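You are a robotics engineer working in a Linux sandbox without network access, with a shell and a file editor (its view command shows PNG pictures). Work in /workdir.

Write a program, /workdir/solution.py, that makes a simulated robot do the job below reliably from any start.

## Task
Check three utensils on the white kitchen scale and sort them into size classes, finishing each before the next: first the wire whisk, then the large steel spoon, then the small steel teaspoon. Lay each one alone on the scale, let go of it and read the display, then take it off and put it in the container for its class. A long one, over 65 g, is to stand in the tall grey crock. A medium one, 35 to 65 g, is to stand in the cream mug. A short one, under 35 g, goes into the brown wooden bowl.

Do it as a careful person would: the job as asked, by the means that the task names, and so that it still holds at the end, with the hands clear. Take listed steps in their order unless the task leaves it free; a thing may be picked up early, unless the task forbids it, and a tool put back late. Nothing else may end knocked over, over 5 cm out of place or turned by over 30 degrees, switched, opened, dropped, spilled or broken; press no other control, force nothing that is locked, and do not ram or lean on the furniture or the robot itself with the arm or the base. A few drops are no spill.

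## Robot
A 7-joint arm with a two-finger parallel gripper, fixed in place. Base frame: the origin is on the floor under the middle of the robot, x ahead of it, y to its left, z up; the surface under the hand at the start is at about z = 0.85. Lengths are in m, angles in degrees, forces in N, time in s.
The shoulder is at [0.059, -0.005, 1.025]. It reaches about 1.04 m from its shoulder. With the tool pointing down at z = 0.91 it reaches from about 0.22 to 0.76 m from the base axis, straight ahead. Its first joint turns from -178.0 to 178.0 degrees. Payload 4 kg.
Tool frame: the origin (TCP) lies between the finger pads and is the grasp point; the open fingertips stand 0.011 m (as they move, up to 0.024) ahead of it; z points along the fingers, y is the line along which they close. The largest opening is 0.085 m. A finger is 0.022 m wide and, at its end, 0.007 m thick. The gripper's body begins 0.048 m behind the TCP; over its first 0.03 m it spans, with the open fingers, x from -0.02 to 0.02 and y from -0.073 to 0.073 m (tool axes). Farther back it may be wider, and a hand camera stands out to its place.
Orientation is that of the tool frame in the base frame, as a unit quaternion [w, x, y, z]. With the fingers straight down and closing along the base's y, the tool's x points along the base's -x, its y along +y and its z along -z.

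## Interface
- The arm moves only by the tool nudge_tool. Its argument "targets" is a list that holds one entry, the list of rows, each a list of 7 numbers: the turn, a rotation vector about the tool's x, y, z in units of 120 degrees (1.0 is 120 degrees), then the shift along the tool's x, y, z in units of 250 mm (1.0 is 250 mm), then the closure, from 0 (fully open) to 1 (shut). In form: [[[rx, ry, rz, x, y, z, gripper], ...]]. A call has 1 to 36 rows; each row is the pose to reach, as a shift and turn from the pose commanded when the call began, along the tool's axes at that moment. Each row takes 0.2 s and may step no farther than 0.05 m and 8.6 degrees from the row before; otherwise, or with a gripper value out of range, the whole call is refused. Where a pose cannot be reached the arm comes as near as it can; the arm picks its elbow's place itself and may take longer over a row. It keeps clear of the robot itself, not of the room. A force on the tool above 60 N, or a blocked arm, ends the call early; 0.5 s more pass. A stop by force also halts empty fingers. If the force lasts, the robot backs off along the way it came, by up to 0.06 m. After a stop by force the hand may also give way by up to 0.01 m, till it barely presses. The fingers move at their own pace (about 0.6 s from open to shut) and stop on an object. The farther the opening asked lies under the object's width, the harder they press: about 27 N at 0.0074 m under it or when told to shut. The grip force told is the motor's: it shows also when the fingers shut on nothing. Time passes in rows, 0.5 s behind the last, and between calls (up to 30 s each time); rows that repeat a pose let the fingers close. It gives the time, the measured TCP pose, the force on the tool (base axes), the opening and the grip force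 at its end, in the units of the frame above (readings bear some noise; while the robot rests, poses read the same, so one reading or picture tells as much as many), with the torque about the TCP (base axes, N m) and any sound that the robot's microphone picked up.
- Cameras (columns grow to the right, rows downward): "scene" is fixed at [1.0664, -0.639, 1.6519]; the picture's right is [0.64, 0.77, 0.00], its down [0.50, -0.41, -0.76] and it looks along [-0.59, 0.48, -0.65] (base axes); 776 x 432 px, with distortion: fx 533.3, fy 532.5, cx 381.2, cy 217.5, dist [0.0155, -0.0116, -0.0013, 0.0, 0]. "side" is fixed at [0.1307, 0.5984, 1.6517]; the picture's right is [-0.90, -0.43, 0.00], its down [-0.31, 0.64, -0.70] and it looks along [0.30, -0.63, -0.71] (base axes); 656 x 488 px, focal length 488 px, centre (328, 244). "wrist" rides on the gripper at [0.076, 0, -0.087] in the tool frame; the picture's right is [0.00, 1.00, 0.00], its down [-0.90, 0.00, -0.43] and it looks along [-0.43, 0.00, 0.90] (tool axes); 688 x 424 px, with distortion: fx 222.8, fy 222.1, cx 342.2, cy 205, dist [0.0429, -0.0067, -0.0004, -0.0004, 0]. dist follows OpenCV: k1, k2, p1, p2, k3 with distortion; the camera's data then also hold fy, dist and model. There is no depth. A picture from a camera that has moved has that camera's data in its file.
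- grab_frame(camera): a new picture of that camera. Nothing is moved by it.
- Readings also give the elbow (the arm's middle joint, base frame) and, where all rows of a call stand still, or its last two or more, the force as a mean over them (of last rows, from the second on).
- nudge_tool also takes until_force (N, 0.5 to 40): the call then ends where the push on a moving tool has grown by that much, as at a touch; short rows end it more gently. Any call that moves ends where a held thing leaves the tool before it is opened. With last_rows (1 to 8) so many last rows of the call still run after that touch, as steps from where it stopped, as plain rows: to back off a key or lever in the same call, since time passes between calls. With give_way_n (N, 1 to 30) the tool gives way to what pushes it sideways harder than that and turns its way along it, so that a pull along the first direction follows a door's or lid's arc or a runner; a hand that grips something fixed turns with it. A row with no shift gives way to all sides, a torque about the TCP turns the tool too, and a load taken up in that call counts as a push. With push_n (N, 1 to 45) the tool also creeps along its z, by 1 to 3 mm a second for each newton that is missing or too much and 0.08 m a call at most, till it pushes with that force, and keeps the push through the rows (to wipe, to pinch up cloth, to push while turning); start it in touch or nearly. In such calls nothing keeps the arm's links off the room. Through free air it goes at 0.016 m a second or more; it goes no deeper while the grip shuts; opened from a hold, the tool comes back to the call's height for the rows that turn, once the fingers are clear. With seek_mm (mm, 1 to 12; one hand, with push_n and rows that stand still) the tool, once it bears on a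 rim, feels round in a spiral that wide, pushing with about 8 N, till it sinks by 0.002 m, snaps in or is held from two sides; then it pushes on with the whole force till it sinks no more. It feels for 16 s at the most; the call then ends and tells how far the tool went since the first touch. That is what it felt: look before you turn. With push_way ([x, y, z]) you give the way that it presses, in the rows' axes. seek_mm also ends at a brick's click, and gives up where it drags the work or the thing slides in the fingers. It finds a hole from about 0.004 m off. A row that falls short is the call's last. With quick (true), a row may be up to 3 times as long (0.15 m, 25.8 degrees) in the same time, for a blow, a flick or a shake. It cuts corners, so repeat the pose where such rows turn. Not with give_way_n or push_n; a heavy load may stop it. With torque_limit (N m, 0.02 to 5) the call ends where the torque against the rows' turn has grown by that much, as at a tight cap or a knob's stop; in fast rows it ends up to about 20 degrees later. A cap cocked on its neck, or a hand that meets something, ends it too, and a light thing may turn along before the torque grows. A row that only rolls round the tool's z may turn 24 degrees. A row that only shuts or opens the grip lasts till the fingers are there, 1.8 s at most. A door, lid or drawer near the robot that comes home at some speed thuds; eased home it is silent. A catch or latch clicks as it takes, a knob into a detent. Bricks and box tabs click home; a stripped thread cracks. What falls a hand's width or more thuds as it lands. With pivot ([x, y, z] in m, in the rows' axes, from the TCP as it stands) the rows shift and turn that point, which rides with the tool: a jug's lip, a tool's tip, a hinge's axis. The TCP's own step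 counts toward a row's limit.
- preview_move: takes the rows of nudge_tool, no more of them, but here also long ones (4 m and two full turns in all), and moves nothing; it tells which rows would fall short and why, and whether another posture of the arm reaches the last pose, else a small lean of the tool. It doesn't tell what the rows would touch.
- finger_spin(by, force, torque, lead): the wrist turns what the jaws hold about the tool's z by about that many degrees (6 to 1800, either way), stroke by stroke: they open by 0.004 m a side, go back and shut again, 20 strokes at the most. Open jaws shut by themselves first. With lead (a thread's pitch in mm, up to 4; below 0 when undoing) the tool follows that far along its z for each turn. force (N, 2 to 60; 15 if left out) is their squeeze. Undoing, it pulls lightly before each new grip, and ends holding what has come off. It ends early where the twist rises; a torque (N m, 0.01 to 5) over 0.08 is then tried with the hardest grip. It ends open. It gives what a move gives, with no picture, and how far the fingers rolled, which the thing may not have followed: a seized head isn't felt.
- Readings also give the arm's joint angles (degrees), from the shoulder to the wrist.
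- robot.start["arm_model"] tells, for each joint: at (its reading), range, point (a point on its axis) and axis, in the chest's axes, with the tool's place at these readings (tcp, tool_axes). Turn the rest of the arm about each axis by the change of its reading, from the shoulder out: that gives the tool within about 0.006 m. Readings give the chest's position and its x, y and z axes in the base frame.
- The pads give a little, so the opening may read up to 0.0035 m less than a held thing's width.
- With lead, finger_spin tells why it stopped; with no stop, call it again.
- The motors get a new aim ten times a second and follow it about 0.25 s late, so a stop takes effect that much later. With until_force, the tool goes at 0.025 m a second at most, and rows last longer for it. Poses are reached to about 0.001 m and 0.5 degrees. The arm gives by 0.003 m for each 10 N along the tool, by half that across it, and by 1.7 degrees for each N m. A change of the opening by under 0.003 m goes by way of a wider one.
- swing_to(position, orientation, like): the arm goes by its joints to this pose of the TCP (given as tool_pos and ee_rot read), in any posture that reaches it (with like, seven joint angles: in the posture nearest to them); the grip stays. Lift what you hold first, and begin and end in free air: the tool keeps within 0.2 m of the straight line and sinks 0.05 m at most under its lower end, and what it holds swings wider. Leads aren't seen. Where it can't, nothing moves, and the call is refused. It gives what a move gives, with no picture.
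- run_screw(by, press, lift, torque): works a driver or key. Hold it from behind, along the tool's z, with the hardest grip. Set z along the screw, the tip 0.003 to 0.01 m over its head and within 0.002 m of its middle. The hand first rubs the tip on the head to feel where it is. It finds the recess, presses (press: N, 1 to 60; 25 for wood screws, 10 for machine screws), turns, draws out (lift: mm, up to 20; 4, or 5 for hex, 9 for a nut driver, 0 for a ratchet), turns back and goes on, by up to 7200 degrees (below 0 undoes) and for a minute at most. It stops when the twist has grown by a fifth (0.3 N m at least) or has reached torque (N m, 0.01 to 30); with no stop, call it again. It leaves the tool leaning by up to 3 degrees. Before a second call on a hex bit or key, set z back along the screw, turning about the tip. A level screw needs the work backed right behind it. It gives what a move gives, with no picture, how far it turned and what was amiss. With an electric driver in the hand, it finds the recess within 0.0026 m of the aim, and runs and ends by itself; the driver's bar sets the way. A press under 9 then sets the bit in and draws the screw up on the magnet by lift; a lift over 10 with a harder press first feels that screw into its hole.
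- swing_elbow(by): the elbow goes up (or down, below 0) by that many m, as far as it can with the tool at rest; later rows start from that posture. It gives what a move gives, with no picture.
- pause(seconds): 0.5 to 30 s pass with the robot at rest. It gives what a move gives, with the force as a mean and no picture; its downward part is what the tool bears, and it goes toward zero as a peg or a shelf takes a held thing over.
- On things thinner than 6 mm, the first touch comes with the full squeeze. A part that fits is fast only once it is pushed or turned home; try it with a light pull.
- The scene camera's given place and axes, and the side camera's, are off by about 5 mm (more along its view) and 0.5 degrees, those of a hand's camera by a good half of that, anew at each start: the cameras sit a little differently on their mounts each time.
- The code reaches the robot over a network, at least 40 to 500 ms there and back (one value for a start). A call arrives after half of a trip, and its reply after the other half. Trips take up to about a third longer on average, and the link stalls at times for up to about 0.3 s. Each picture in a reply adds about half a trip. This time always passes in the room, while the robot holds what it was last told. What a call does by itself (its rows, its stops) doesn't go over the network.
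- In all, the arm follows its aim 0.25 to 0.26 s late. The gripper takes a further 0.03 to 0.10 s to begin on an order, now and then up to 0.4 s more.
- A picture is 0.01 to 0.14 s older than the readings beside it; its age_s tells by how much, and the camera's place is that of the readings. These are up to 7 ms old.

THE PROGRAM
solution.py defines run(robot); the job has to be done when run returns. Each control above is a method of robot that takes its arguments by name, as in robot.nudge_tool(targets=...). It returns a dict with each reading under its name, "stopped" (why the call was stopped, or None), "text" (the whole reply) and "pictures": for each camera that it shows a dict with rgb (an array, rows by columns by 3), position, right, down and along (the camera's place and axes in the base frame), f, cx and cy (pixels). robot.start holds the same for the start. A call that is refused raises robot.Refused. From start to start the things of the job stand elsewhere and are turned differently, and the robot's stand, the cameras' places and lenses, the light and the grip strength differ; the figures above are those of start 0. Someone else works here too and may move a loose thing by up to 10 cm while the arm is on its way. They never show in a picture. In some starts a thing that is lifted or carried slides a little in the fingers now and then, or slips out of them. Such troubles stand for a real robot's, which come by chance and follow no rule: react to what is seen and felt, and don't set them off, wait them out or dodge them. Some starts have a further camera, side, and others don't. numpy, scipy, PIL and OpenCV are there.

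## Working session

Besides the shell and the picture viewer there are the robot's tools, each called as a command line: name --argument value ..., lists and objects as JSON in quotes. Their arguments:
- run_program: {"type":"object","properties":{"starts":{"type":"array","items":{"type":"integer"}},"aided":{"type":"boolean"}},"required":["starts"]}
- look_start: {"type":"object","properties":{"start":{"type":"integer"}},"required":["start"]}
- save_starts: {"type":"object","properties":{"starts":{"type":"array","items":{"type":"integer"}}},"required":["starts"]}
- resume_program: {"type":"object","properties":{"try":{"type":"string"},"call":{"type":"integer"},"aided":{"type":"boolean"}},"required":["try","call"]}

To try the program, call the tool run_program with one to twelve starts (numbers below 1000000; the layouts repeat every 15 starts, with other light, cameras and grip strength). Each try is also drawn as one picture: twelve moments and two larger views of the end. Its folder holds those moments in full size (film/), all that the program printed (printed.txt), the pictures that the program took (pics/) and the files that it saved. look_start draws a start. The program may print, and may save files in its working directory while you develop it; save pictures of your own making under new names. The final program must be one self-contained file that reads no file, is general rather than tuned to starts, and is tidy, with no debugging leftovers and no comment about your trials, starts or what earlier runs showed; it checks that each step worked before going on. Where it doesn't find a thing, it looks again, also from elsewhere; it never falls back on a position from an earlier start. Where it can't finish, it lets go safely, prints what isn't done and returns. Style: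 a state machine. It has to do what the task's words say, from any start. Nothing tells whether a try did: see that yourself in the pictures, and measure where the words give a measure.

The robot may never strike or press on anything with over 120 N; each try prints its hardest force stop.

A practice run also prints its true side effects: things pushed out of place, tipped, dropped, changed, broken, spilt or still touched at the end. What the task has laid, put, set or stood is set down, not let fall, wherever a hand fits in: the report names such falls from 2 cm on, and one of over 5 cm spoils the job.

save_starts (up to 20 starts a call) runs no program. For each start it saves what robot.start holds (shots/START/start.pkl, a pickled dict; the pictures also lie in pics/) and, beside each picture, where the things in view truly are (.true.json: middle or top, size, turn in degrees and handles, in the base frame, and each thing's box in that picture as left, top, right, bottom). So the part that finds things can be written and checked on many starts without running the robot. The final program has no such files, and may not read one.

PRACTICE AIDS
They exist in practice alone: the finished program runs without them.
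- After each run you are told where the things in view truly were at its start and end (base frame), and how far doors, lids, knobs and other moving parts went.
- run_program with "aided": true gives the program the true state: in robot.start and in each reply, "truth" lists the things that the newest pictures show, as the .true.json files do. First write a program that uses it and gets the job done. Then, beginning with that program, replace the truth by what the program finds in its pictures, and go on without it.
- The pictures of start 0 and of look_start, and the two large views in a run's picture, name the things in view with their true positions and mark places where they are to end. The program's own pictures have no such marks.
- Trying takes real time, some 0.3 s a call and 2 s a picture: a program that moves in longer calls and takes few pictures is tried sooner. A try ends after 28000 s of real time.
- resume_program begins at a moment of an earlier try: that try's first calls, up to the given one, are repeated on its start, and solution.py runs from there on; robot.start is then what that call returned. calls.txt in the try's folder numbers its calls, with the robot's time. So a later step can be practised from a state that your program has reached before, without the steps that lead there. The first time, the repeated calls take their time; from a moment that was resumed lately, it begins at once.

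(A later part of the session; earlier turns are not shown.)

```bash
cd /workdir; python tmp/su.py 013 110 | uniq | cut -c1-250 | awk '{k=$0; sub(/\[[0-9]+\]/,"",k); k=substr(k,1,50); if(k!=p)print; p=k}'
```

```text
013_start32
    ['END 550.4']
    [9] whisk: it is not seen between the fingers <- > still_lying False 0.74 0.51 0.24 [ 8.  1. 22.] [0.707 0.014 0.85 ] 131 ERR -0.6 -1.3 0.5 tilt 0
    [49] teaspoon: the teaspoon is out of reach <- > find_utensil [0.242 0.547 0.85 ] -107 ERR -3.7 0.3 0.9 tilt 33 {'whi': [0.0, 0.0], 'tab': [0.3, 0.26], 'tea'
    [63] Not done: teaspoon <- > find_utensil [0.242 0.548 0.85 ] -106 ERR -4.2 0.1 1.5 tilt 33 {'whi': [0.24, 0.16], 'tab': [0.0, 0.0], 'tea
013_start34
    ['END 407.2']
    [9] whisk: the handle is not in the fingers <- mv pick/rise 75.1 [ 0.6622 -0.2089  0.9342] [0.0, 0.0, 0.0] 0.0 29.0 [-19  51   0  48   0  81  35]
    [44] scene ['find_vessel', 'bowl'] err [ 27.6 -11.4   0.    0. ]
    [47] scene ['find_vessel', 'bowl'] err [ 27.7 -11.3   0.    0. ]
013_start35
    ['END 454.3']
    [5] likely whisk first is off [-912.3  -36.2  -54.8    0. ]
    [8] locate whisk None 0.33
    [9] locate whisk None 0.32
    [10] locate whisk err [-8.2  2.5 -0.7  0. ] 0.57
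    [11] whisk: it is not seen between the fingers <- > still_lying False 0.59 0.01 -0.02 [ 31.  42. 281.] [ 0.304 -0.44   0.85 ] -117 ERR -43.4 -30.5 -18.7 tilt 72
    [12] locate whisk None 0.23
    [13] locate whisk err [-13.2   8.4  -5.2  72. ] 0.45
    [14] locate whisk err [-16.5   8.9  -5.1  72. ] 0.55
    [15] whisk: it is not seen between the fingers <- > still_lying False 0.66 0.27 0.01 [ 4. -0. -8.] [ 0.339 -0.472  0.85 ] -103 ERR -16.5 8.9 -5.1 tilt 72
    [16] locate whisk None 0.21
    [17] locate whisk err [-11.8   8.3  -5.2  72. ] 0.44
    [18] locate whisk err [-16.6   8.9  -5.   72. ] 0.53
    [22] weigh whisk err [-12.1   8.4  -5.4  72. ] 0.47
    [25] locate whisk err [-9.6  7.4 -3.8 72. ] 0.47
    [26] whisk: it is not seen between the fingers <- > still_lying False 0.66 0.19 -0.19 [  2.  -1. -11.] [ 0.466 -0.2    0.868] -136 ERR -9.6 7.4 -3.8 tilt 72
    [27] locate whisk err [-13.2   8.2  -4.1  72. ] 0.46
013_start36
    ['END 360.4']
    [5] wrist ['find_vessel', 'bowl'] err [-2.3 -7.5  0.   0. ]
    [16] whisk: the handle is not in the fingers <- mv pick/rise 108.8 [0.5244 0.2284 0.9546] [0.0, -0.6, -0.2] 0.0001 35.2 [28 41  0 65  3 86 16]
    [17] locate whisk err [-9.6 -0.2  1.2  0. ] 0.64
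013_start37 ['END 432.5']
013_start38
    ['END 425.2']
    [9] whisk: the handle is not in the fingers <- mv pick/rise 77.0 [ 0.3087 -0.6324  0.9372] [0.8, -0.3, -0.6] 0.0 22.1 [-66  48   1  54   4  66 -24]
    [18] scene ['find_vessel', 'crock'] err [21.9  9.1  0.   0. ]
    [21] scene ['find_vessel', 'crock'] err [21.4  8.6  0.   0. ]
    [31] scene ['find_vessel', 'mug'] err [21.5  5.4  0.   0. ]
    [34] scene ['find_vessel', 'mug'] err [21.3  5.1  0.   0. ]
    [44] scene ['find_vessel', 'bowl'] err [26.2  7.   0.   0. ]
    [47] scene ['find_vessel', 'bowl'] err [26.3  7.1  0.   0. ]
013_start39
    []
    [5] wrist ['find_vessel', 'mug'] err [157. 801.   0.   0.]
    [26] wrist > find_vessel mug None (in view)
    [28] tablespoon: the mug is not where it was <- > find_vessel mug None (in view)
    [36] wrist ['find_vessel', 'mug'] err [149. 812.   0.   0.]
    [39] scene > find_vessel mug None (in view)
    [40] wrist > find_vessel mug None (in view)
    [42] tablespoon: the mug is not where it was <- > find_vessel mug None (in view)
    [46] wrist > find_vessel mug None (in view)
    [48] tablespoon: the mug is not where it was <- > find_vessel mug None (in view)
    [57] scene > find_vessel mug None (in view)
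        r=f(*a,**k); log('    >',name,text(r,*a)); return r
  File "solution.py", line 521, in has_gained
    new = after - ndimage.maximum_filter(before, 5) > 0.4
          ~~~~~~^~~~~~~~~~~~~~~~~~~~~~~~~~~~~~~~~~~
TypeError: unsupported operand type(s) for -: 'float' and 'NoneType'

PRINT CRASH

    [58] CRASH <- > find_vessel mug [ 0.651 -0.316  0.85 ] 0 ERR 1.1 -1.5 0.0 tilt 0
013_start40
    ['END 393.2']
    [9] whisk: the handle is not in the fingers <- mv pick/rise 79.8 [ 0.2129 -0.0503  0.9358] [0.1, 1.2, -0.7] 0.0208 0.0 [  0  17   1 123  10  75  11]
    [10] locate whisk err [-12.3   3.3  -2.6  53. ] 0.57
    [14] weigh whisk err [ 2.3  5.  -2.5 54. ] 0.62
    [16] scene ['find_vessel', 'crock'] err [ 9.6 21.9  0.   0. ]
    [17] locate whisk err [-13.1   4.8  -4.3  54. ] 0.66
    [19] scene ['find_vessel', 'crock'] err [ 9.6 21.8  0.   0. ]
    [42] scene ['find_vessel', 'bowl'] err [ 5.5 24.3  0.   0. ]
    [45] scene ['find_vessel', 'bowl'] err [ 5.5 24.1  0.   0. ]
013_start41
    ['END 656.5']
    [9] whisk: the handle is not in the fingers <- mv pick/rise 80.7 [ 0.3722 -0.3312  0.934 ] [-0.5, 0.1, 0.4] 0.0001 32.8 [-48  26  -2  95   1  59 -83]
    [18] whisk: it is not seen between the fingers <- > still_lying False 0.61 0.10 -0.17 [-2. -1. 16.] [ 0.466 -0.108  0.868] -137 ERR -4.0 -0.7 -1.6 tilt 0
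    [21] scene > find_vessel crock None (in view)
    [33] tablespoon: the handle is not in the fingers <- mv SW stow 2.8s 53 deg [ 0.694 -0.163  1.111] 0.0001 [-13  16   2 105   5  -1  -9] off 14 47.1 the held thing 
    [55] tablespoon: it is not seen between the fingers <- > still_lying False 0.29 0.60 0.05 [-7.  2. 25.] [ 0.687 -0.122  0.85 ] -150 ERR 1.5 -0.3 0.3 tilt 0
    [57] tablespoon: the handle is not in the fingers <- mv pick/rise 581.5 [ 0.7216 -0.085   0.8835] [-0.9, 0.2, 0.5] 0.0323 0.1 [ 8 66  3 36 31 89 27]
    [60] tablespoon: the tablespoon is out of reach <- > find_utensil [ 0.687 -0.124  0.85 ] -152 ERR 1.9 -0.8 0.7 tilt 5 {'whi': [0.26, 0.21], 'tab': [0.6, 0.24], '
    [63] Not done: tablespoon, teaspoon <- > find_utensil [ 0.688 -0.124  0.85 ] -152 ERR 1.2 -0.7 1.1 tilt 5 {'whi': [0.26, 0.22], 'tab': [0.63, 0.33], 
013_start42
    ['END 469.3']
    [9] whisk: it is not seen between the fingers <- > still_lying False 0.03 0.01 -0.00 [0. 1. 4.] [ 0.707 -0.089  0.85 ] -33 ERR -41.9 79.8 35.1 tilt 36
    [12] locate whisk err [-4.2 -4.7  2.6 36. ] 0.75
    [13] whisk: the handle is not in the fingers <- mv SW lay 2.7s 63 deg [0.572 0.119 0.936] 0.0 [ 14  34   3  79  -2  66 -91] off 28 145.2 the held thing left t
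    [14] locate whisk None 0.28
    [15] locate whisk None 0.26
    [15] whisk: it was not found <- > find_utensil None (in view) {'whi': [0.26, 0.0], 'tab': [0.32, 0.23], 'tea': [0.52, 0.46]}
    [24] locate whisk err [-8.9 -3.4  2.7 36. ] 0.7
    [28] weigh whisk err [-11.1  -3.4   1.9  36. ] 0.62
    [45] tablespoon: the handle is not in the fingers <- mv pick/rise 329.0 [0.5368 0.1667 0.9529] [0.1, -0.2, 0.3] 0.015 0.0 [ 19  31  -1  82   1  67 -19]
013_start43
    ['END 375.1']
    [9] whisk: the handle is not in the fingers <- mv pick/rise 72.6 [ 0.7184 -0.1156  0.9356] [0.7, 0.5, -0.7] 0.0 15.6 [-13  47  -1  57  -6  66  33]
    [45] scene > find_vessel bowl None (in view)
013_start44
    ['END 443.8']
    [9] whisk: it is not seen between the fingers <- > still_lying False 0.03 0.12 0.27 [ 1. -1. 26.] [ 0.561 -0.098  0.85 ] -4 ERR -77.8 -80.1 -29.4 tilt 4
    [10] locate whisk None 0.29
    [26] tablespoon: the handle is not in the fingers <- mv SW lay 2.3s 46 deg [0.43  0.12  0.944] 0.0 [ 18  18   0 106   0  57 -44] off 23 111.2 the held thing left t
dz lay tablespoon 7.20 7.40 8.00 | dz lay teaspoon 7.60 7.90 9.00 | dz lay whisk 7.20 7.50 9.10 | dz pick tablespoon 20.80 21.30 22.00 | dz pick teaspoon 21.50 21.80 22.70 | dz pick whisk 20.50 20.80 21.80 | dz stow tablespoon 4.60 20.50 50.30 | dz s
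```

```bash
cd /workdir; wc -l dev/*.py; cat dev/a_head.py dev/b1_view.py
```

```text
  154 dev/a_head.py
   91 dev/b1_view.py
  280 dev/b2_find.py
   60 dev/b3_read.py
    3 dev/b_vision.py
  243 dev/c_arm.py
  450 dev/d_job.py
   36 dev/data.py
    9 dev/ed.py
   23 dev/exp1.py
   24 dev/exp2.py
   17 dev/exp3.py
   41 dev/kin.py
   33 dev/mot0.py
   15 dev/sheet.py
    6 dev/show.py
   83 dev/y_log.py
   22 dev/z_truth.py
 1590 total
"""Weigh a whisk, a tablespoon and a teaspoon and sort them by what the scale shows.

Lengths are in metres and angles in radians. A pose is a 4 x 4 matrix in the base frame. The own
frame of a utensil or of the scale lies under its middle, on the surface that bears it, with z up
and x towards the utensil's head or away from the scale's display.
"""
from dataclasses import dataclass
from functools import cache
from itertools import product

import cv2
import numpy as np
from scipy import fft, ndimage, optimize
from scipy.spatial.transform import Rotation

rad = np.radians
UP = np.array([0.0, 0.0, 1.0])
COUNTER_Z = 0.85


@dataclass(frozen=True)
class Utensil:
    name: str
    outline: tuple      # (x, half width, height of the edge) from the handle's end to the tip
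    neck_x: float       # where the head begins
    grip_x: float       # where the fingers take the handle
    grip_width: float   # of the handle there
    thickness: float    # of the handle there
    grip_tilt: float    # lean of the hand towards the head when it is to be stood up
    least_fit: float    # score from which a picture is taken to show it

    def height_at(self, x):
        xs, _, heights = np.array(self.outline).T
        return np.interp(x, xs, heights)

    @property
    def tip(self):
        return np.array([self.outline[-1][0], 0.0, self.outline[-1][2]])


@dataclass(frozen=True)
class Vessel:
    name: str
    radius: float       # of the rim's outer edge
    wall: float
    height: float
    handle: float       # how far it stands out
    lean: float         # from upright, of a utensil as it is set down in it
    tip_offset: float   # of the utensil's tip from the middle of the floor
    red: tuple          # range of log(red / green) on its inside
    yellow: tuple       # range of log(red and green / blue) on its inside


WHISK = Utensil("whisk", (
    (-0.113, 0.0, 0.010), (-0.111, 0.010, 0.010), (-0.007, 0.010, 0.016), (-0.005, 0.0055, 0.016),
    (0.003, 0.0045, 0.017), (0.020, 0.0065, 0.018), (0.045, 0.013, 0.020), (0.070, 0.020, 0.022),
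    (0.092, 0.023, 0.023), (0.110, 0.0195, 0.024), (0.121, 0.011, 0.024), (0.125, 0.0, 0.024)),
    0.020, -0.075, 0.020, 0.020, rad(12), 0.42)
TABLESPOON = Utensil("tablespoon", (
    (-0.098, 0.0, 0.003), (-0.094, 0.006, 0.003), (-0.083, 0.0105, 0.003), (-0.062, 0.008, 0.006),
    (-0.030, 0.0048, 0.011), (0.015, 0.0022, 0.016), (0.030, 0.003, 0.011), (0.037, 0.0125, 0.010),
    (0.048, 0.0185, 0.010), (0.062, 0.0205, 0.011), (0.078, 0.018, 0.012), (0.092, 0.0105, 0.013),
    (0.099, 0.0, 0.014)),
    0.030, -0.040, 0.014, 0.003, 0.0, 0.47)
TEASPOON = Utensil("teaspoon", (
    (-0.070, 0.0, 0.002), (-0.067, 0.0042, 0.002), (-0.030, 0.0035, 0.007), (0.012, 0.0018, 0.011),
    (0.023, 0.0025, 0.008), (0.030, 0.0095, 0.007), (0.037, 0.0128, 0.007), (0.045, 0.014, 0.008),
    (0.058, 0.0115, 0.009), (0.066, 0.007, 0.010), (0.070, 0.0, 0.010)),
    0.023, -0.030, 0.008, 0.0025, 0.0, 0.55)
UTENSILS = (WHISK, TABLESPOON, TEASPOON)

CROCK = Vessel("crock", 0.0615, 0.006, 0.160, 0.0, rad(20), 0.020, (-0.08, 0.10), (-0.10, 0.11))
MUG = Vessel("mug", 0.039, 0.004, 0.095, 0.035, rad(21), 0.014, (-0.01, 0.20), (0.09, 0.42))
BOWL = Vessel("bowl", 0.077, 0.005, 0.063, 0.0, rad(56), 0.026, (0.22, 0.80), (0.35, 1.50))
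VESSELS = (CROCK, MUG, BOWL)
VESSEL_FLOOR = 0.010

SCALE_SIZE = (0.220, 0.170)
SCALE_HEIGHT = 0.018
PAN_X = 0.018
DISPLAY_X, DISPLAY_SIZE = -0.086, (0.024, 0.060)
BUTTON_Y, BUTTON_RADIUS = -0.055, 0.009


def vessel_for(grams):
    return CROCK if grams > 65 else MUG if grams >= 35 else BOWL


# ---------------------------------------------------------------- geometry

def pose(position=(0, 0, 0), yaw=0.0, pitch=0.0, roll=0.0):
    """A frame turned about z by yaw, then about its own y by pitch and its own x by roll."""
    T = np.eye(4)
    T[:3, :3] = Rotation.from_euler("ZYX", [yaw, pitch, roll]).as_matrix()
    T[:3, 3] = position
    return T


def hand_pose(position, yaw, pitch=0.0, roll=0.0):
    """Fingers down with the camera on the side of yaw, then swung up towards that side by pitch."""
    return pose(position, yaw + np.pi, np.pi + pitch, roll)


def moved(T, shift):
    T = T.copy()
    T[:3, 3] += shift
    return T


def apply(T, points):
    return np.asarray(points, float) @ T[:3, :3].T + T[:3, 3]


def heading(angle):
    return np.array([np.cos(angle), np.sin(angle), 0.0])


def yaw_of(T):
    return np.arctan2(T[1, 0], T[0, 0])


def wrap(angle):
    return (angle + np.pi) % (2 * np.pi) - np.pi


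def apart(A, B):
    """The level distance between two poses."""
    return np.linalg.norm((A - B)[:2, 3])


def difference(A, B):
    """Shift and rotation vector that lead from pose A to pose B, in A's axes."""
    D = np.linalg.inv(A) @ B
    return D[:3, 3], Rotation.from_matrix(D[:3, :3]).as_rotvec()


def close_to(A, B, distance, angle):
    shift, turn = difference(A, B)
    return np.linalg.norm(shift) <= distance and np.linalg.norm(turn) <= angle


def line(A, B, step, turn_step):
    """Evenly spaced poses after A up to B."""
    shift, turn = difference(A, B)
    count = max(1, int(np.ceil(max(np.linalg.norm(shift) / step, np.linalg.norm(turn) / turn_step))))
    poses = []
    for part in np.arange(1, count + 1) / count:
        D = np.eye(4)
        D[:3, :3] = Rotation.from_rotvec(part * turn).as_matrix()
        D[:3, 3] = part * shift
        poses.append(A @ D)
    return poses


# ---------------------------------------------------------------- pictures

# The left finger's outline in the wrist picture, with the hand shut and fully open.
FINGER_SHUT = np.array([(352, 218), (308, 218), (292, 260), (240, 268), (20, 424), (352, 424), (352, 320), (352, 280)])
FINGER_OPEN = np.array([(272, 228), (232, 228), (168, 286), (94, 302), (-50, 424), (276, 424), (256, 326), (276, 280)])
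# The edges of an open finger's pad that stand against the background, in the tool frame.
PAD_EDGES = np.array([(0.0095, 0.048, 0.010), (0.0095, 0.042, 0.010), (-0.0095, 0.042, 0.010), (-0.0095, 0.042, -0.024)])


class View:
    """A picture with its camera. The wrist camera's own hand is masked out."""

    def __init__(self, picture, opening=None):
        self.position = np.array(picture["position"], float)
        self.axes = np.array([picture["right"], picture["down"], picture["along"]], float)
        self.focal = np.array([picture["f"], picture.get("fy", picture["f"])])
        self.centre = np.array([picture["cx"], picture["cy"]])
        self.dist = np.array(picture.get("dist", np.zeros(5)), float)
        self.rgb = np.array(picture["rgb"], np.float32)
        self.clear = np.ones(self.rgb.shape[:2], np.float32)
        if opening is not None:
            left = FINGER_SHUT + (FINGER_OPEN - FINGER_SHUT) * np.clip(opening / 0.085, 0, 1)
            right = left * (-1, 1) + (2 * self.centre[0] + 3, 0)
            for finger in (left, right):
                cv2.fillPoly(self.clear, [finger.round().astype(np.int32)], 0)
            self.clear[346:, 230:460] = 0
        # The colour cast, from the nearly grey pixels, which are mostly counter.
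        pixels = self.rgb[::4, ::4][self.clear[::4, ::4] > 0]
        high, low = pixels.max(axis=1), pixels.min(axis=1)
        grey = pixels[(high - low < 0.25 * high) & (high > 50) & (high < 245)]
        logs = np.log(grey + 8) if len(grey) > 200 else np.zeros((1, 3))
        self.cast = np.median(logs - logs.mean(axis=1, keepdims=True), axis=0).astype(np.float32)

    def project(self, points):
        """Pixel columns and rows of points, and the length that a pixel covers there."""
        x, y, depth = np.moveaxis((np.asarray(points) - self.position) @ self.axes.T, -1, 0)
        ahead = depth > 0.45 * np.hypot(x, y)
        depth = np.where(ahead, depth, 1.0)
        x, y = x / depth, y / depth
        k1, k2, p1, p2, k3 = self.dist
        r2 = x * x + y * y
        radial = 1 + r2 * (k1 + r2 * (k2 + r2 * k3))
        u = self.focal[0] * (x * radial + 2 * p1 * x * y + p2 * (r2 + 2 * x * x)) + self.centre[0]
        v = self.focal[1] * (y * radial + p1 * (r2 + 2 * y * y) + 2 * p2 * x * y) + self.centre[1]
        return np.where(ahead, u - 0.5, -9), np.where(ahead, v - 0.5, -9), depth / self.focal[0]

    def hide(self, spheres):
        """Mask out what spheres (x, y, z, radius) in the base frame cover."""
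        for u, v, pixel, radius in zip(*self.project(spheres[:, :3]), spheres[:, 3]):
            if (u, v) != (-9, -9):
                cv2.circle(self.clear, (int(u), int(v)), int(radius / pixel) + 3, 0, -1)

    def sample(self, points):
        """Log colours, free of the cast, at a 2-D array of points, and how well each is seen."""
        u, v, pixel = (a.astype(np.float32) for a in self.project(points))
        colours = cv2.remap(self.rgb, u, v, cv2.INTER_LINEAR, borderMode=cv2.BORDER_REPLICATE)
        seen = cv2.remap(self.clear, u, v, cv2.INTER_LINEAR) > 0.99
        ray = self.position - points
        steepness = np.abs(ray[..., 2]) / np.linalg.norm(ray, axis=-1)
        return np.log(colours + 8) - self.cast, (seen * steepness ** 2 * (0.002 / pixel) ** 2).astype(np.float32)


def mount_error(views, tool):
    """How far the wrist camera sits from its given place (tool axes), by where it sees the open fingers.

    The views have different backgrounds; the tool's pose is that of the first.
    """
    grey = np.sqrt(np.median([view.rgb.mean(axis=2) for view in views], axis=0))
    slope_v, slope_u = np.gradient(ndimage.gaussian_filter(grey, 0.7))
    pad = np.array([np.linspace(a, b, 14)[1:-1] for a, b in zip(PAD_EDGES, PAD_EDGES[1:])])
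    pads = np.array([pad, pad * (1, -1, 1)])

    def misfit(shift):
        u, v, _ = views[0].project(apply(tool, pads - shift))
        du, dv = np.gradient(u, axis=2), np.gradient(v, axis=2)
        across = (ndimage.map_coordinates(slope_u, [v, u], order=1) * dv
                  - ndimage.map_coordinates(slope_v, [v, u], order=1) * du) / np.hypot(du, dv)
        return (across[0] - across[1]).mean()

    start = min(np.mgrid[-6:7, -6:7, -7:8].reshape(3, -1).T * 0.0015, key=misfit)
    found = optimize.minimize(misfit, start, method="Nelder-Mead",
                              options={"initial_simplex": start + 0.0007 * np.eye(4, 3, -1), "xatol": 1e-4})
    return found.x if found.fun < -1.2 else np.zeros(3)


def grid(T, half_x, half_y, step):
    """Points on the xy plane of frame T: rows run along its y, columns along its x."""
    xs, ys = (np.arange(-round(half / step), round(half / step) + 1) * step for half in (half_x, half_y))
    return apply(T, np.dstack([*np.meshgrid(xs, ys), np.zeros((len(ys), len(xs)))]))
```

```bash
cd /workdir; cat dev/b2_find.py
```

```text
# ---------------------------------------------------------------- finding things by their edges

EDGE_SLOPE = 0.02           # change of log brightness per map cell that counts as half an edge
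SOFT = 0.004                # slopes that are wider than this are shading, not edges
CLEAR = 0.010               # at this distance from a utensil there are no edges along it
PENALTY = 0.4               # weight of the edges that must not be
WORK_AREA = pose((0.45, 0.05, COUNTER_Z)), 0.55, 0.85
HERE = np.zeros(3)
ALL_TURNS = rad(np.arange(0, 360, 4))


def edges_along(corners, part, sign=1, spacing=0.002):
    """Rows (x, y, angle of the normal, part, sign) along a line. A negative sign marks edges that must not be."""
    corners = np.array(corners, float)
    run = np.r_[0, np.cumsum(np.linalg.norm(np.diff(corners, axis=0), axis=1))]
    marks = np.linspace(0, run[-1], max(2, int(run[-1] / spacing)) + 1)
    ends = np.c_[np.interp(marks, run, corners[:, 0]), np.interp(marks, run, corners[:, 1])]
    dx, dy = np.diff(ends, axis=0).T
    return np.c_[(ends[1:] + ends[:-1]) / 2, np.arctan2(dy, dx) + np.pi / 2, np.full((len(dx), 2), (part, sign))]


def arc(centre, radius, start=0.0, end=2 * np.pi):
    angles = np.linspace(start, end, 24)
    return np.c_[centre[0] + radius * np.cos(angles), centre[1] + radius * np.sin(angles)]


def vessel_edges(vessel):
    """Both edges of the rim, in four quarters."""
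    return np.vstack([edges_along(arc((0, 0), radius, k * np.pi / 2, (k + 1) * np.pi / 2), k)
                      for k in range(4) for radius in (vessel.radius, vessel.radius - vessel.wall)])


def scale_edges():
    """Parts: the long sides, the short sides, and the display with the button."""
    x, y = np.array(SCALE_SIZE) / 2
    dx, dy = np.array(DISPLAY_SIZE) / 2
    edges = [edges_along(arc((DISPLAY_X, BUTTON_Y), BUTTON_RADIUS), 2, spacing=0.001)]
    for side in (-1, 1):
        edges += [edges_along([(0.018 - x, side * y), (x - 0.018, side * y)], 0),
                  edges_along([(side * x, 0.018 - y), (side * x, y - 0.018)], 1),
                  edges_along([(DISPLAY_X + side * dx, -dy), (DISPLAY_X + side * dx, dy)], 2),
                  edges_along([(DISPLAY_X - dx, side * dy), (DISPLAY_X + dx, side * dy)], 2)]
    return np.vstack(edges)


def utensil_edges(utensil):
    """Parts: the rear and the front of the handle, the two sides of the head, the tip, and a whisk's inner wires."""
    x, half, _ = np.array(utensil.outline).T
    middle, shoulder = (x[0] + utensil.neck_x) / 2, x[-3]

    def flank(start, end, side, share=1.0, margin=0.0):
        xs = np.linspace(start, end, 12)
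        return np.c_[xs, side * (share * np.interp(xs, x, half) + margin)]

    edges = []
    for side, head in ((-1, 2), (1, 3)):
        for part, start, end in ((0, x[1], middle), (1, middle, utensil.neck_x), (head, utensil.neck_x, shoulder)):
            edges += [edges_along(flank(start, end, side), part),
                      edges_along(flank(start, end, side, margin=CLEAR), part, -1)]
        tip = np.c_[x[-3:], side * half[-3:]]
        edges += [edges_along(tip, 4), edges_along(tip + CLEAR * np.array([(0.4, 0.9 * side), (0.8, 0.6 * side), (1, 0)]), 4, -1),
                  edges_along([(x[0] - 0.013, side * half[1]), (x[0] - 0.045, side * half[1])], 0, -1)]
        if utensil is WHISK:
            edges += [edges_along(flank(x[1], middle, side, 0.4), 0), edges_along(flank(middle, x[2], side, 0.4), 1)]
            edges += [edges_along(flank(utensil.neck_x + 0.02, shoulder - 0.01, side, share), 5) for share in (0.25, 0.6)]
    return np.vstack(edges)


def weights_of(edges):
    """Each part counts about alike, and what must not be there counts against it."""
    groups = (2 * edges[:, 3] + (edges[:, 4] < 0)).astype(int)
    return np.where(edges[:, 4] < 0, -PENALTY, 1) / np.bincount(groups)[groups]


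class EdgeMap:
    """What some views show of a surface: its colours, and the strength and direction of its sharp edges.

    An edge is a complex number of size 0 to 1 with twice its normal's angle, so that it matches
    whether the thing is lighter or darker than its ground. A place on the map is (x, y, yaw).
    """

    def __init__(self, views, T, half_x, half_y, step, relief=None):
        self.frame, self.step = T, step
        points = grid(T, half_x, half_y, step)
        self.middle = (np.array(points.shape[1::-1]) - 1) / 2
        if relief is not None:
            points[..., 2] += np.interp((np.arange(points.shape[1]) - self.middle[0]) * step, *relief)
        edges, colours, total = 0, 0, 0
        for view in views:
            colour, weight = view.sample(points)
            weight = cv2.erode(weight, np.ones((3, 3)))
            slope = (cv2.Sobel(colour, -1, 1, 0) + 1j * cv2.Sobel(colour, -1, 0, 1)) / 8
            soft = ndimage.gaussian_filter(slope, (SOFT / step, SOFT / step, 0))
            sharpness = np.clip(1 - (soft * slope.conj()).real / (np.abs(slope) ** 2 + 1e-9), 0, 1)
            slope *= sharpness
            tensor = ndimage.gaussian_filter((slope ** 2).mean(axis=2), 0.7)
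            energy = ndimage.gaussian_filter((np.abs(slope) ** 2).mean(axis=2), 0.7)
            edges = edges + weight * tensor / (energy + EDGE_SLOPE ** 2)
            colours = colours + weight[..., None] * colour
            total = total + weight
        self.seen = (total > 0.02).astype(np.float32)
        self.quality = total.sum() / max(self.seen.sum(), 1)
        self.edges = (edges / (total + 0.01)).astype(np.complex64)
        self.colours = colours / (total[..., None] + 1e-9)

    def at(self, layer, place, points):
        """A layer's values at points given about a place."""
        spots = (place[0] + 1j * place[1] + (points[:, 0] + 1j * points[:, 1]) * np.exp(1j * place[2])) / self.step
        return ndimage.map_coordinates(layer, [spots.imag + self.middle[1], spots.real + self.middle[0]], order=1)

    def agreement(self, edges, place):
        agreement = (self.at(self.edges, place, edges) * np.exp(-2j * (edges[:, 2] + place[2]))).real
        return np.where(edges[:, 4] < 0, np.maximum(agreement, 0), agreement)

    def in_sight(self, edges, place):
        """The share of each part that the views show."""
        return np.bincount(edges[:, 3].astype(int), np.maximum(weights_of(edges), 0) * self.at(self.seen, place, edges))

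    def score(self, edges, place):
        """How well all the parts in sight fit, from 0 to 1."""
        seen = self.in_sight(edges, place)
        parts = np.bincount(edges[:, 3].astype(int), weights_of(edges) * self.agreement(edges, place))
        self.parts = parts / np.maximum(seen, 0.3)
        return np.exp(np.log(np.maximum(self.parts[seen > 0.3], 0.03)).mean()) if (seen > 0.3).any() else 0.0

    def peaks(self, edges, turns):
        """The places at which the edges fit better than just around, the best first."""
        reach = int(np.hypot(edges[:, 0], edges[:, 1]).max() / self.step) + 2
        shape = [fft.next_fast_len(size + reach) for size in self.edges.shape]
        spectrum, weights = fft.fft2(self.edges, shape), weights_of(edges)
        best, best_turn = np.full(self.edges.shape, -1, np.float32), np.zeros(self.edges.shape)
        for turn in turns:
            spots = -(edges[:, 0] + 1j * edges[:, 1]) * np.exp(1j * turn) / self.step
            kernel = np.zeros(shape, np.complex64)
            np.add.at(kernel, (np.rint(spots.imag).astype(int), np.rint(spots.real).astype(int)),
                      weights * np.exp(-2j * (edges[:, 2] + turn)))
            score = fft.ifft2(spectrum * fft.fft2(kernel)).real[:best.shape[0], :best.shape[1]]
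            best_turn[score > best] = turn
            best = np.maximum(best, score)
        tops = (best == ndimage.maximum_filter(best, int(0.016 / self.step) | 1)) & (best > 0.1)
        rows, columns = np.nonzero(tops)
        return np.c_[(np.c_[columns, rows] - self.middle) * self.step, best_turn[tops]][np.argsort(-best[tops])]

    def settle(self, edges, place):
        """The nearby place with the best fit."""
        weights, unit = weights_of(edges), np.array([0.002, 0.002, 0.025])
        found = optimize.minimize(lambda d: -weights @ self.agreement(edges, place + d * unit), HERE,
                                  method="Nelder-Mead",
                                  options={"initial_simplex": np.eye(4, 3, -1), "xatol": 0.08, "fatol": 3e-3})
        return place + found.x * unit

    def tint(self, points):
        """How red and how yellow the surface is at some points."""
        points = points[self.at(self.seen, HERE, points) > 0.9]
        if not len(points):
            return 0.0, 0.0
        red, green, blue = (self.at(self.colours[..., k], HERE, points) for k in range(3))
        return np.median(red - green), np.median((red + green) / 2 - blue)

    def pose_at(self, place):
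        return self.frame @ pose((place[0], place[1], 0), place[2])


def search(views, edges, height, turns, near, count, span=0.18):
    """Poses on the counter at which edges of that height may be: anywhere in reach, or about a pose."""
    if near is None:
        (T, half_x, half_y), step = WORK_AREA, 0.0025
    else:
        T, step = pose((*near[:2, 3], COUNTER_Z)), 0.002
        half_x = half_y = span + np.hypot(edges[:, 0], edges[:, 1]).max()
    chart = EdgeMap(views, moved(T, UP * height), half_x, half_y, step)
    places = [place for place in chart.peaks(edges, turns)
              if (0.15 < np.hypot(*(T[:2, 3] + place[:2])) < 1.0 if near is None else np.hypot(*place[:2]) < span)]
    places = [place for place in places[:300] if chart.in_sight(edges, place).mean() > 0.6]
    places.sort(key=lambda place: -chart.score(edges, place))
    return [moved(chart.pose_at(place), -UP * height) for place in places[:count]]


def judge(views, edges, T, height, relief=None):
    """Fit edges near a pose in each view that shows them. Returns the mean score and pose."""
    half_x, half_y = np.abs(edges[:, :2]).max(axis=0) + 0.02
    fits = []
    for view in views:
        chart = EdgeMap([view], moved(T, UP * height), half_x, half_y, 0.0012, relief)
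        seen = chart.in_sight(edges, HERE)
        if seen.mean() > 0.6 and seen.min() > 0.3:
            place = chart.settle(edges, HERE)
            fits.append((chart.score(edges, place), place, chart.quality * seen.mean()))
            judge.parts = chart.parts
    if not fits:
        return 0.0, T
    scores, places, weights = (np.array(column) for column in zip(*fits))
    x, y, yaw = np.average(places, axis=0, weights=weights * scores ** 2)
    return np.average(scores, weights=weights), T @ pose((x, y, 0), yaw)


def utensil_fits(views, utensil, floor_under, near=None, count=6):
    """Scores and poses of the likeliest places of a utensil, the best first."""
    edges, (x, _, heights) = utensil_edges(utensil), np.array(utensil.outline).T
    height = heights[-4] + (0 if near is None else near[2, 3] - COUNTER_Z)
    fits = []
    for T in search(views, edges, height, ALL_TURNS, near, count):
        T = moved(T, UP * (floor_under(T) - T[2, 3]))
        fits.append(judge(views, edges, T, 0, (x, heights)))
    return sorted(fits, key=lambda fit: -fit[0])


def in_line(A, B):
    """Whether two utensils' poses share their long axis and overlap."""
    x, y, _ = difference(A, B)[0]
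    return abs(x) < 0.08 and abs(y) < 0.012 and abs(np.sin(yaw_of(A) - yaw_of(B))) < 0.25


def likely_utensils(views, utensil, floor_under):
    return [T for score, T in utensil_fits(views, utensil, floor_under)[:4] if score > 0.2]


def find_utensil(view, utensil, floor_under, near, leniency=0.0):
    """The utensil's pose about a place, unless what lies there looks more like another one."""
    fits = {kind: utensil_fits([view], kind, floor_under, near, 4) for kind in UTENSILS}
    rivals = [fit for kind in UTENSILS if kind is not utensil for fit in fits[kind]]
    find_utensil.fits = fits
    for score, T in fits[utensil]:
        outdone = any(other > score + 0.1 and in_line(T, place) for other, place in rivals)
        if score > utensil.least_fit - leniency and not outdone:
            return T
    return None


def still_lying(view, utensil, T):
    """Whether a view from just above the handle shows it at T, with its end where it should be."""
    edges, (x, _, heights) = utensil_edges(utensil), np.array(utensil.outline).T
    chart = EdgeMap([view], T, 0.17, 0.05, 0.0012, (x, heights))
    place = chart.settle(edges, HERE)
    end = edges[(edges[:, 4] > 0) & (np.abs(edges[:, 0] - x[0] - 0.013) < 0.008)]
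    within, beyond = (chart.agreement(end, (shift, *place[1:])).mean() for shift in (0, -0.037))
    still_lying.fit = chart.score(edges, place), within, beyond, place
    return (chart.score(edges, place) > 0.33 and within - max(beyond, 0) > 0.3
            and abs(place[0]) < 0.025 and abs(place[1] + utensil.grip_x * place[2]) < 0.006)


def find_scale(views, near=None):
    edges = scale_edges()
    fits = [judge(views, edges, T, SCALE_HEIGHT) for T in search(views, edges, SCALE_HEIGHT, ALL_TURNS, near, 3)]
    score, T = max(fits, key=lambda fit: fit[0], default=(0, None))
    return T if score > 0.52 else None


def has_colour_of(views, vessel, T):
    """Whether the inside of a rim at T has the vessel's colour, and what it stands on is the grey counter."""
    inside = EdgeMap(views, moved(T, UP * vessel.height), 0.08, 0.08, 0.002)
    red, yellow = inside.tint(np.vstack([arc((0, 0), share * (vessel.radius - vessel.wall)) for share in (0.5, 0.7, 0.85)]))
    _, around = EdgeMap(views, T, 0.12, 0.12, 0.003).tint(arc((0, 0), vessel.radius + 0.03))
    return vessel.red[0] < red < vessel.red[1] and vessel.yellow[0] < yellow < vessel.yellow[1] and around < yellow + 0.06


def find_vessel(views, vessel, near=None):
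    edges = vessel_edges(vessel)
    fits = [judge(views, edges, T, vessel.height) for T in search(views, edges, vessel.height, [0.0], near, 8)]
    for score, T in sorted(fits, key=lambda fit: -fit[0]):
        if score > (0.22 if near is None else 0.36) and has_colour_of(views, vessel, T):
            return pose(T[:3, 3])
    return None


def edges_inside(view, vessel, T):
    """The strength of the edges that are seen through a vessel's mouth."""
    radius = vessel.radius - vessel.wall - 0.004
    chart = EdgeMap([view], moved(T, UP * vessel.height), radius, radius, 0.001)
    rows, columns = np.indices(chart.edges.shape)
    return np.abs(chart.edges) * (np.hypot(rows - chart.middle[1], columns - chart.middle[0]) * chart.step < radius)


def has_gained(before, after):
    """Whether a vessel's inside shows a utensil's worth of new edges."""
    new = after - ndimage.maximum_filter(before, 5) > 0.4
    has_gained.n = new.sum()
    return new.mean() > 0.015
```

```bash
cd /workdir; cat dev/c_arm.py
```

```text
# ---------------------------------------------------------------- arm and hand

FULL_OPENING = 0.085
FINGERTIP = 0.024           # ahead of the tool's origin while the fingers are nearly shut
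CAMERA_AT = np.array([0.076, 0.0, -0.087])
SHOULDER = np.array([0.06, 0.0])
ROBOT_COLUMNS = [(0.06, 0.0, 0.06, 1.15), (-0.05, 0.165, 0.04, 1.9)]    # x, y, radius, top


class Trouble(Exception):
    """A step did not work out."""


def cheapest(options, further_cost, what):
    """Of (cost, option) pairs, the option whose cost and further cost add up to the least."""
    best, least = None, np.inf
    for cost, option in sorted(options, key=lambda pair: pair[0]):
        if cost >= least:
            break
        cost += further_cost(option)
        if cost < least:
            best, least = option, cost
    if best is None:
        raise Trouble(f"{what} is out of reach")
    return best, least


def azimuth_of(point):
    return np.arctan2(point[1] - SHOULDER[1], point[0] - SHOULDER[0])


def hand_spheres(opening):
    """The hand and wrist as spheres (x, y, z, radius) in the tool frame."""
    spheres = [(0, 0, -0.085, 0.040), (-0.042, 0, -0.095, 0.025), (0.076, 0, -0.095, 0.033),
               (0.060, 0, -0.170, 0.040)]
    spheres += [(0, 0, z, 0.048) for z in (-0.125, -0.17, -0.22, -0.27, -0.31)]
    for side in (-1, 1):
        spheres += [(0, side * (opening / 2 + 0.004), z, 0.012) for z in (0.012, -0.005, -0.022)]
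        spheres += [(0, side * (opening / 2 + 0.014), -0.045, 0.020),
                    (0, side * (0.035 + 0.2 * opening), -0.070, 0.022)]
    return np.array(spheres, float)


def utensil_spheres(utensil, T):
    """A utensil whose frame is T as spheres."""
    x, half, height = np.array(utensil.outline).T
    xs = np.linspace(x[0] + 0.005, x[-1] - 0.008, 12)
    centres = np.c_[xs, 0 * xs, np.interp(xs, x, height)]
    return np.c_[apply(T, centres), np.maximum(np.interp(xs, x, half), 0.008)]


def clearance(poses, spheres, columns):
    """Least gap between spheres that ride on the poses and upright cylinders (x, y, radius, top)."""
    centres, columns = np.vstack([apply(T, spheres[:, :3]) for T in poses]), np.array(columns, float)
    aside = np.linalg.norm(centres[:, None, :2] - columns[:, :2], axis=2) - columns[:, 2]
    above = centres[:, 2:] - columns[:, 3]
    gap = np.hypot(np.maximum(aside, 0), np.maximum(above, 0)) + np.minimum(np.maximum(aside, above), 0)
    return (gap.min(axis=1) - np.tile(spheres[:, 3], len(poses))).min()


class Kinematics:
    """The arm's model, solved for postures with the elbow up."""

    def __init__(self, start):
        model = start["arm_model"]
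        origin, axes = np.array(start["chest position"]), np.array(start["chest axes"])
        self.zero = rad(model["at"])
        self.low, self.high = (rad(model["range"]) + rad([3, -3])).T
        self.high[0] = rad(82)      # the upper arm stays off the camera post
        self.points = np.array(model["point"]) @ axes + origin
        self.axes = np.array(model["axis"]) @ axes
        self.axes /= np.linalg.norm(self.axes, axis=1, keepdims=True)
        self.tool = pose(np.array(model["tcp"]) @ axes + origin)
        self.tool[:3, :3] = Rotation.from_matrix((np.array(model["tool_axes"]) @ axes).T).as_matrix()

    def chain(self, joints):
        """The tool's pose, and a point and the direction of each joint's axis."""
        turns = Rotation.from_rotvec(self.axes * (joints - self.zero)[:, None]).as_matrix()
        R, t, points, axes = np.eye(3), np.zeros(3), [], []
        for point, axis, turn in zip(self.points, self.axes, turns):
            points.append(R @ point + t)
            axes.append(R @ axis)
            R = R @ turn
            t = points[-1] - R @ point
        T = np.eye(4)
        T[:3, :3], T[:3, 3] = R, t
        return T @ self.tool, np.array(points), np.array(axes)

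    def solve(self, T, seed=None):
        """Joint angles for pose T, or None."""
        if seed is None:
            azimuth = azimuth_of(apply(T, (0, 0, -0.31)))
            seed = np.clip(np.r_[azimuth, rad([20, 0, 90, 0, 40]), wrap(yaw_of(T) - azimuth)], self.low, self.high)
        joints, low, high = seed, np.minimum(self.low, seed), np.maximum(self.high, seed)
        for _ in range(40):
            now, points, axes = self.chain(joints)
            turn = Rotation.from_matrix(T[:3, :3] @ now[:3, :3].T).as_rotvec()
            error = np.r_[T[:3, 3] - now[:3, 3], 0.3 * turn]
            if np.linalg.norm(error) < 3e-4:
                return joints
            J = np.vstack([np.cross(axes, now[:3, 3] - points).T, 0.3 * axes.T])
            willing = np.where((joints <= low) | (joints >= high), 0.05, (1, 1, 0.3, 1, 1, 1, 1))
            J *= willing
            step = willing * (J.T @ np.linalg.solve(J @ J.T + 2e-4 * np.eye(6), error))
            joints = np.clip(joints + step * min(1.0, 0.5 / np.abs(step).max()), low, high)
        return None

    def between(self, first, last):
        """The tool's poses on the way from one posture to another."""
        count = int(np.abs(last - first).max() / rad(3)) + 2
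        return [self.chain(joints)[0] for joints in np.linspace(first, last, count)[1:-1]]

    def strain(self, joints):
        """How awkward a posture is: near the ends of its joints, stretched or twisted."""
        room = np.minimum(joints - self.low, self.high - joints)
        stretch = max(1 - joints[3] / rad(45), 0)
        return np.maximum(1 - room / rad([5, 20, 20, 15, 20, 15, 25]), 0).sum() + 2 * stretch + 0.3 * abs(joints[2])

    def effort(self, poses):
        """The worst strain in a run of nearby poses; infinite if one is out of reach."""
        joints, worst = None, 0.0
        for T in poses:
            joints = self.solve(T, joints)
            if joints is None:
                return np.inf
            worst = max(worst, self.strain(joints) + 0.05 * joints[6] ** 2)
        return worst


class Arm:
    """Moves of the tool, and the latest readings."""

    def __init__(self, robot):
        self.robot = robot
        self.reading = robot.start
        self.model = Kinematics(robot.start)
        self.closure = 0.0
        self.mount = np.zeros(3)

    @property
    def pose(self):
        T = pose(self.reading["tool_pos"])
        T[:3, :3] = Rotation.from_quat(np.roll(self.reading["ee_rot"], -1)).as_matrix()
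        return T

    @property
    def joints(self):
        return rad(self.reading["joint angles"])

    @property
    def opening(self):
        return self.reading["grip_width"]

    def picture(self, camera="wrist"):
        picture = self.robot.grab_frame(camera=camera)["pictures"][camera]
        view = View(picture, self.opening if camera == "wrist" else None)
        if camera == "wrist":
            view.position += self.pose[:3, :3] @ self.mount
        view.hide(np.array([(x, y, z, radius) for x, y, radius, top in ROBOT_COLUMNS
                            for z in np.arange(0.76, min(top, 1.3), 0.03)]))
        return view

    def wait(self, seconds):
        self.reading = self.robot.pause(seconds=seconds)

    def set_opening(self, opening):
        self.closure = float(np.clip(1 - opening / FULL_OPENING, 0, 1))
        self.reading = self.robot.nudge_tool(targets=[[[0, 0, 0, 0, 0, 0, self.closure]]])

    def follow(self, waypoints, step=0.035, until_force=None):
        """Go through the poses in straight lines. Returns False if the move was stopped."""
        poses = [self.pose]
        for waypoint in waypoints:
            poses += line(poses[-1], waypoint, step, rad(6))
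        poses = poses[1:]
        options = {"until_force": until_force} if until_force else {}
        while poses:
            origin, rows = self.pose, []
            while poses and len(rows) < 36:
                shift, turn = difference(origin, poses[0])
                if np.linalg.norm(turn) > rad(130):
                    break
                rows.append([*map(float, turn / rad(120)), *map(float, shift / 0.25), self.closure])
                goal = poses.pop(0)
            self.reading = self.robot.nudge_tool(targets=[rows], **options)
            if self.reading["stopped"] or not close_to(self.pose, goal, 0.008, rad(3)):
                return False
        return True

    def swing(self, T, joints):
        """Go by the joints to a pose in a given posture. Returns False if the move was stopped."""
        quaternion = np.roll(Rotation.from_matrix(T[:3, :3]).as_quat(), 1)
        try:
            self.reading = self.robot.swing_to(position=T[:3, 3].tolist(), orientation=quaternion.tolist(),
                                               like=np.degrees(joints).tolist())
        except self.robot.Refused:
            return self.follow(self.model.between(self.joints, joints) + [T])
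        return not self.reading["stopped"] and close_to(self.pose, T, 0.008, rad(3))

    def ways(self, goal):
        """Ways to the goal, the lowest first: a pose to rise to, and (pose, joints) to swing through above the goal."""
        start, goal_joints = self.pose, self.model.solve(goal)
        lower = min(start[2, 3], goal[2, 3])
        for level in np.arange(lower, max(lower, 1.32) + 0.01, 0.04) if goal_joints is not None else ():
            rise, fall = (moved(T, UP * max(level - T[2, 3], 0)) for T in (start, goal))
            first, last = self.model.solve(rise, self.joints), self.model.solve(fall, goal_joints)
            if first is None or last is None:
                continue
            halfway = self.model.chain((first + last) / 2)[0]
            middle = (rise + fall)[:3, 3] / 2
            vias = [moved(halfway, middle - bend * heading(azimuth_of(middle)) - halfway[:3, 3]) for bend in (0, 0.1)]
            direct = np.linalg.norm(halfway[:3, 3] - middle) < 0.04
            for via in [None, *vias] if direct else [*vias, None]:
                stops = [] if via is None else [(via, self.model.solve(via, (first + last) / 2))]
                if all(joints is not None and self.model.strain(joints) < 1.5 for _, joints in stops):
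                    yield (rise, first), stops + [(fall, last)]

    def route(self, goal, spheres, columns):
        """The first way on which the spheres keep well clear of the columns, else the clearest."""
        wanted = min(0.035, *(clearance([T], spheres, columns) - 0.003 for T in (self.pose, goal)))
        best, best_gap = None, min(wanted, 0.005)
        for (rise, joints), stops in self.ways(goal):
            poses = line(self.pose, rise, 0.03, 1) + line(stops[-1][0], goal, 0.03, 1)
            for T, following in stops:
                poses += self.model.between(joints, following)
                joints = following
            gap = clearance(poses, spheres, columns)
            if gap > best_gap or gap >= wanted:
                best, best_gap = (rise, stops), gap
            if gap >= wanted:
                break
        if best is None:
            raise Trouble("there is no clear way for the arm")
        return best

    def travel(self, goal, spheres, columns):
        """Go up, across and down to the goal. Returns False if a move was stopped."""
        rise, stops = self.route(goal, spheres, columns)
        return ((close_to(self.pose, rise, 0.004, rad(2)) or self.follow([rise]))
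                and all(self.swing(T, joints) for T, joints in stops)
                and (close_to(self.pose, goal, 0.004, rad(2)) or self.follow([goal])))
```

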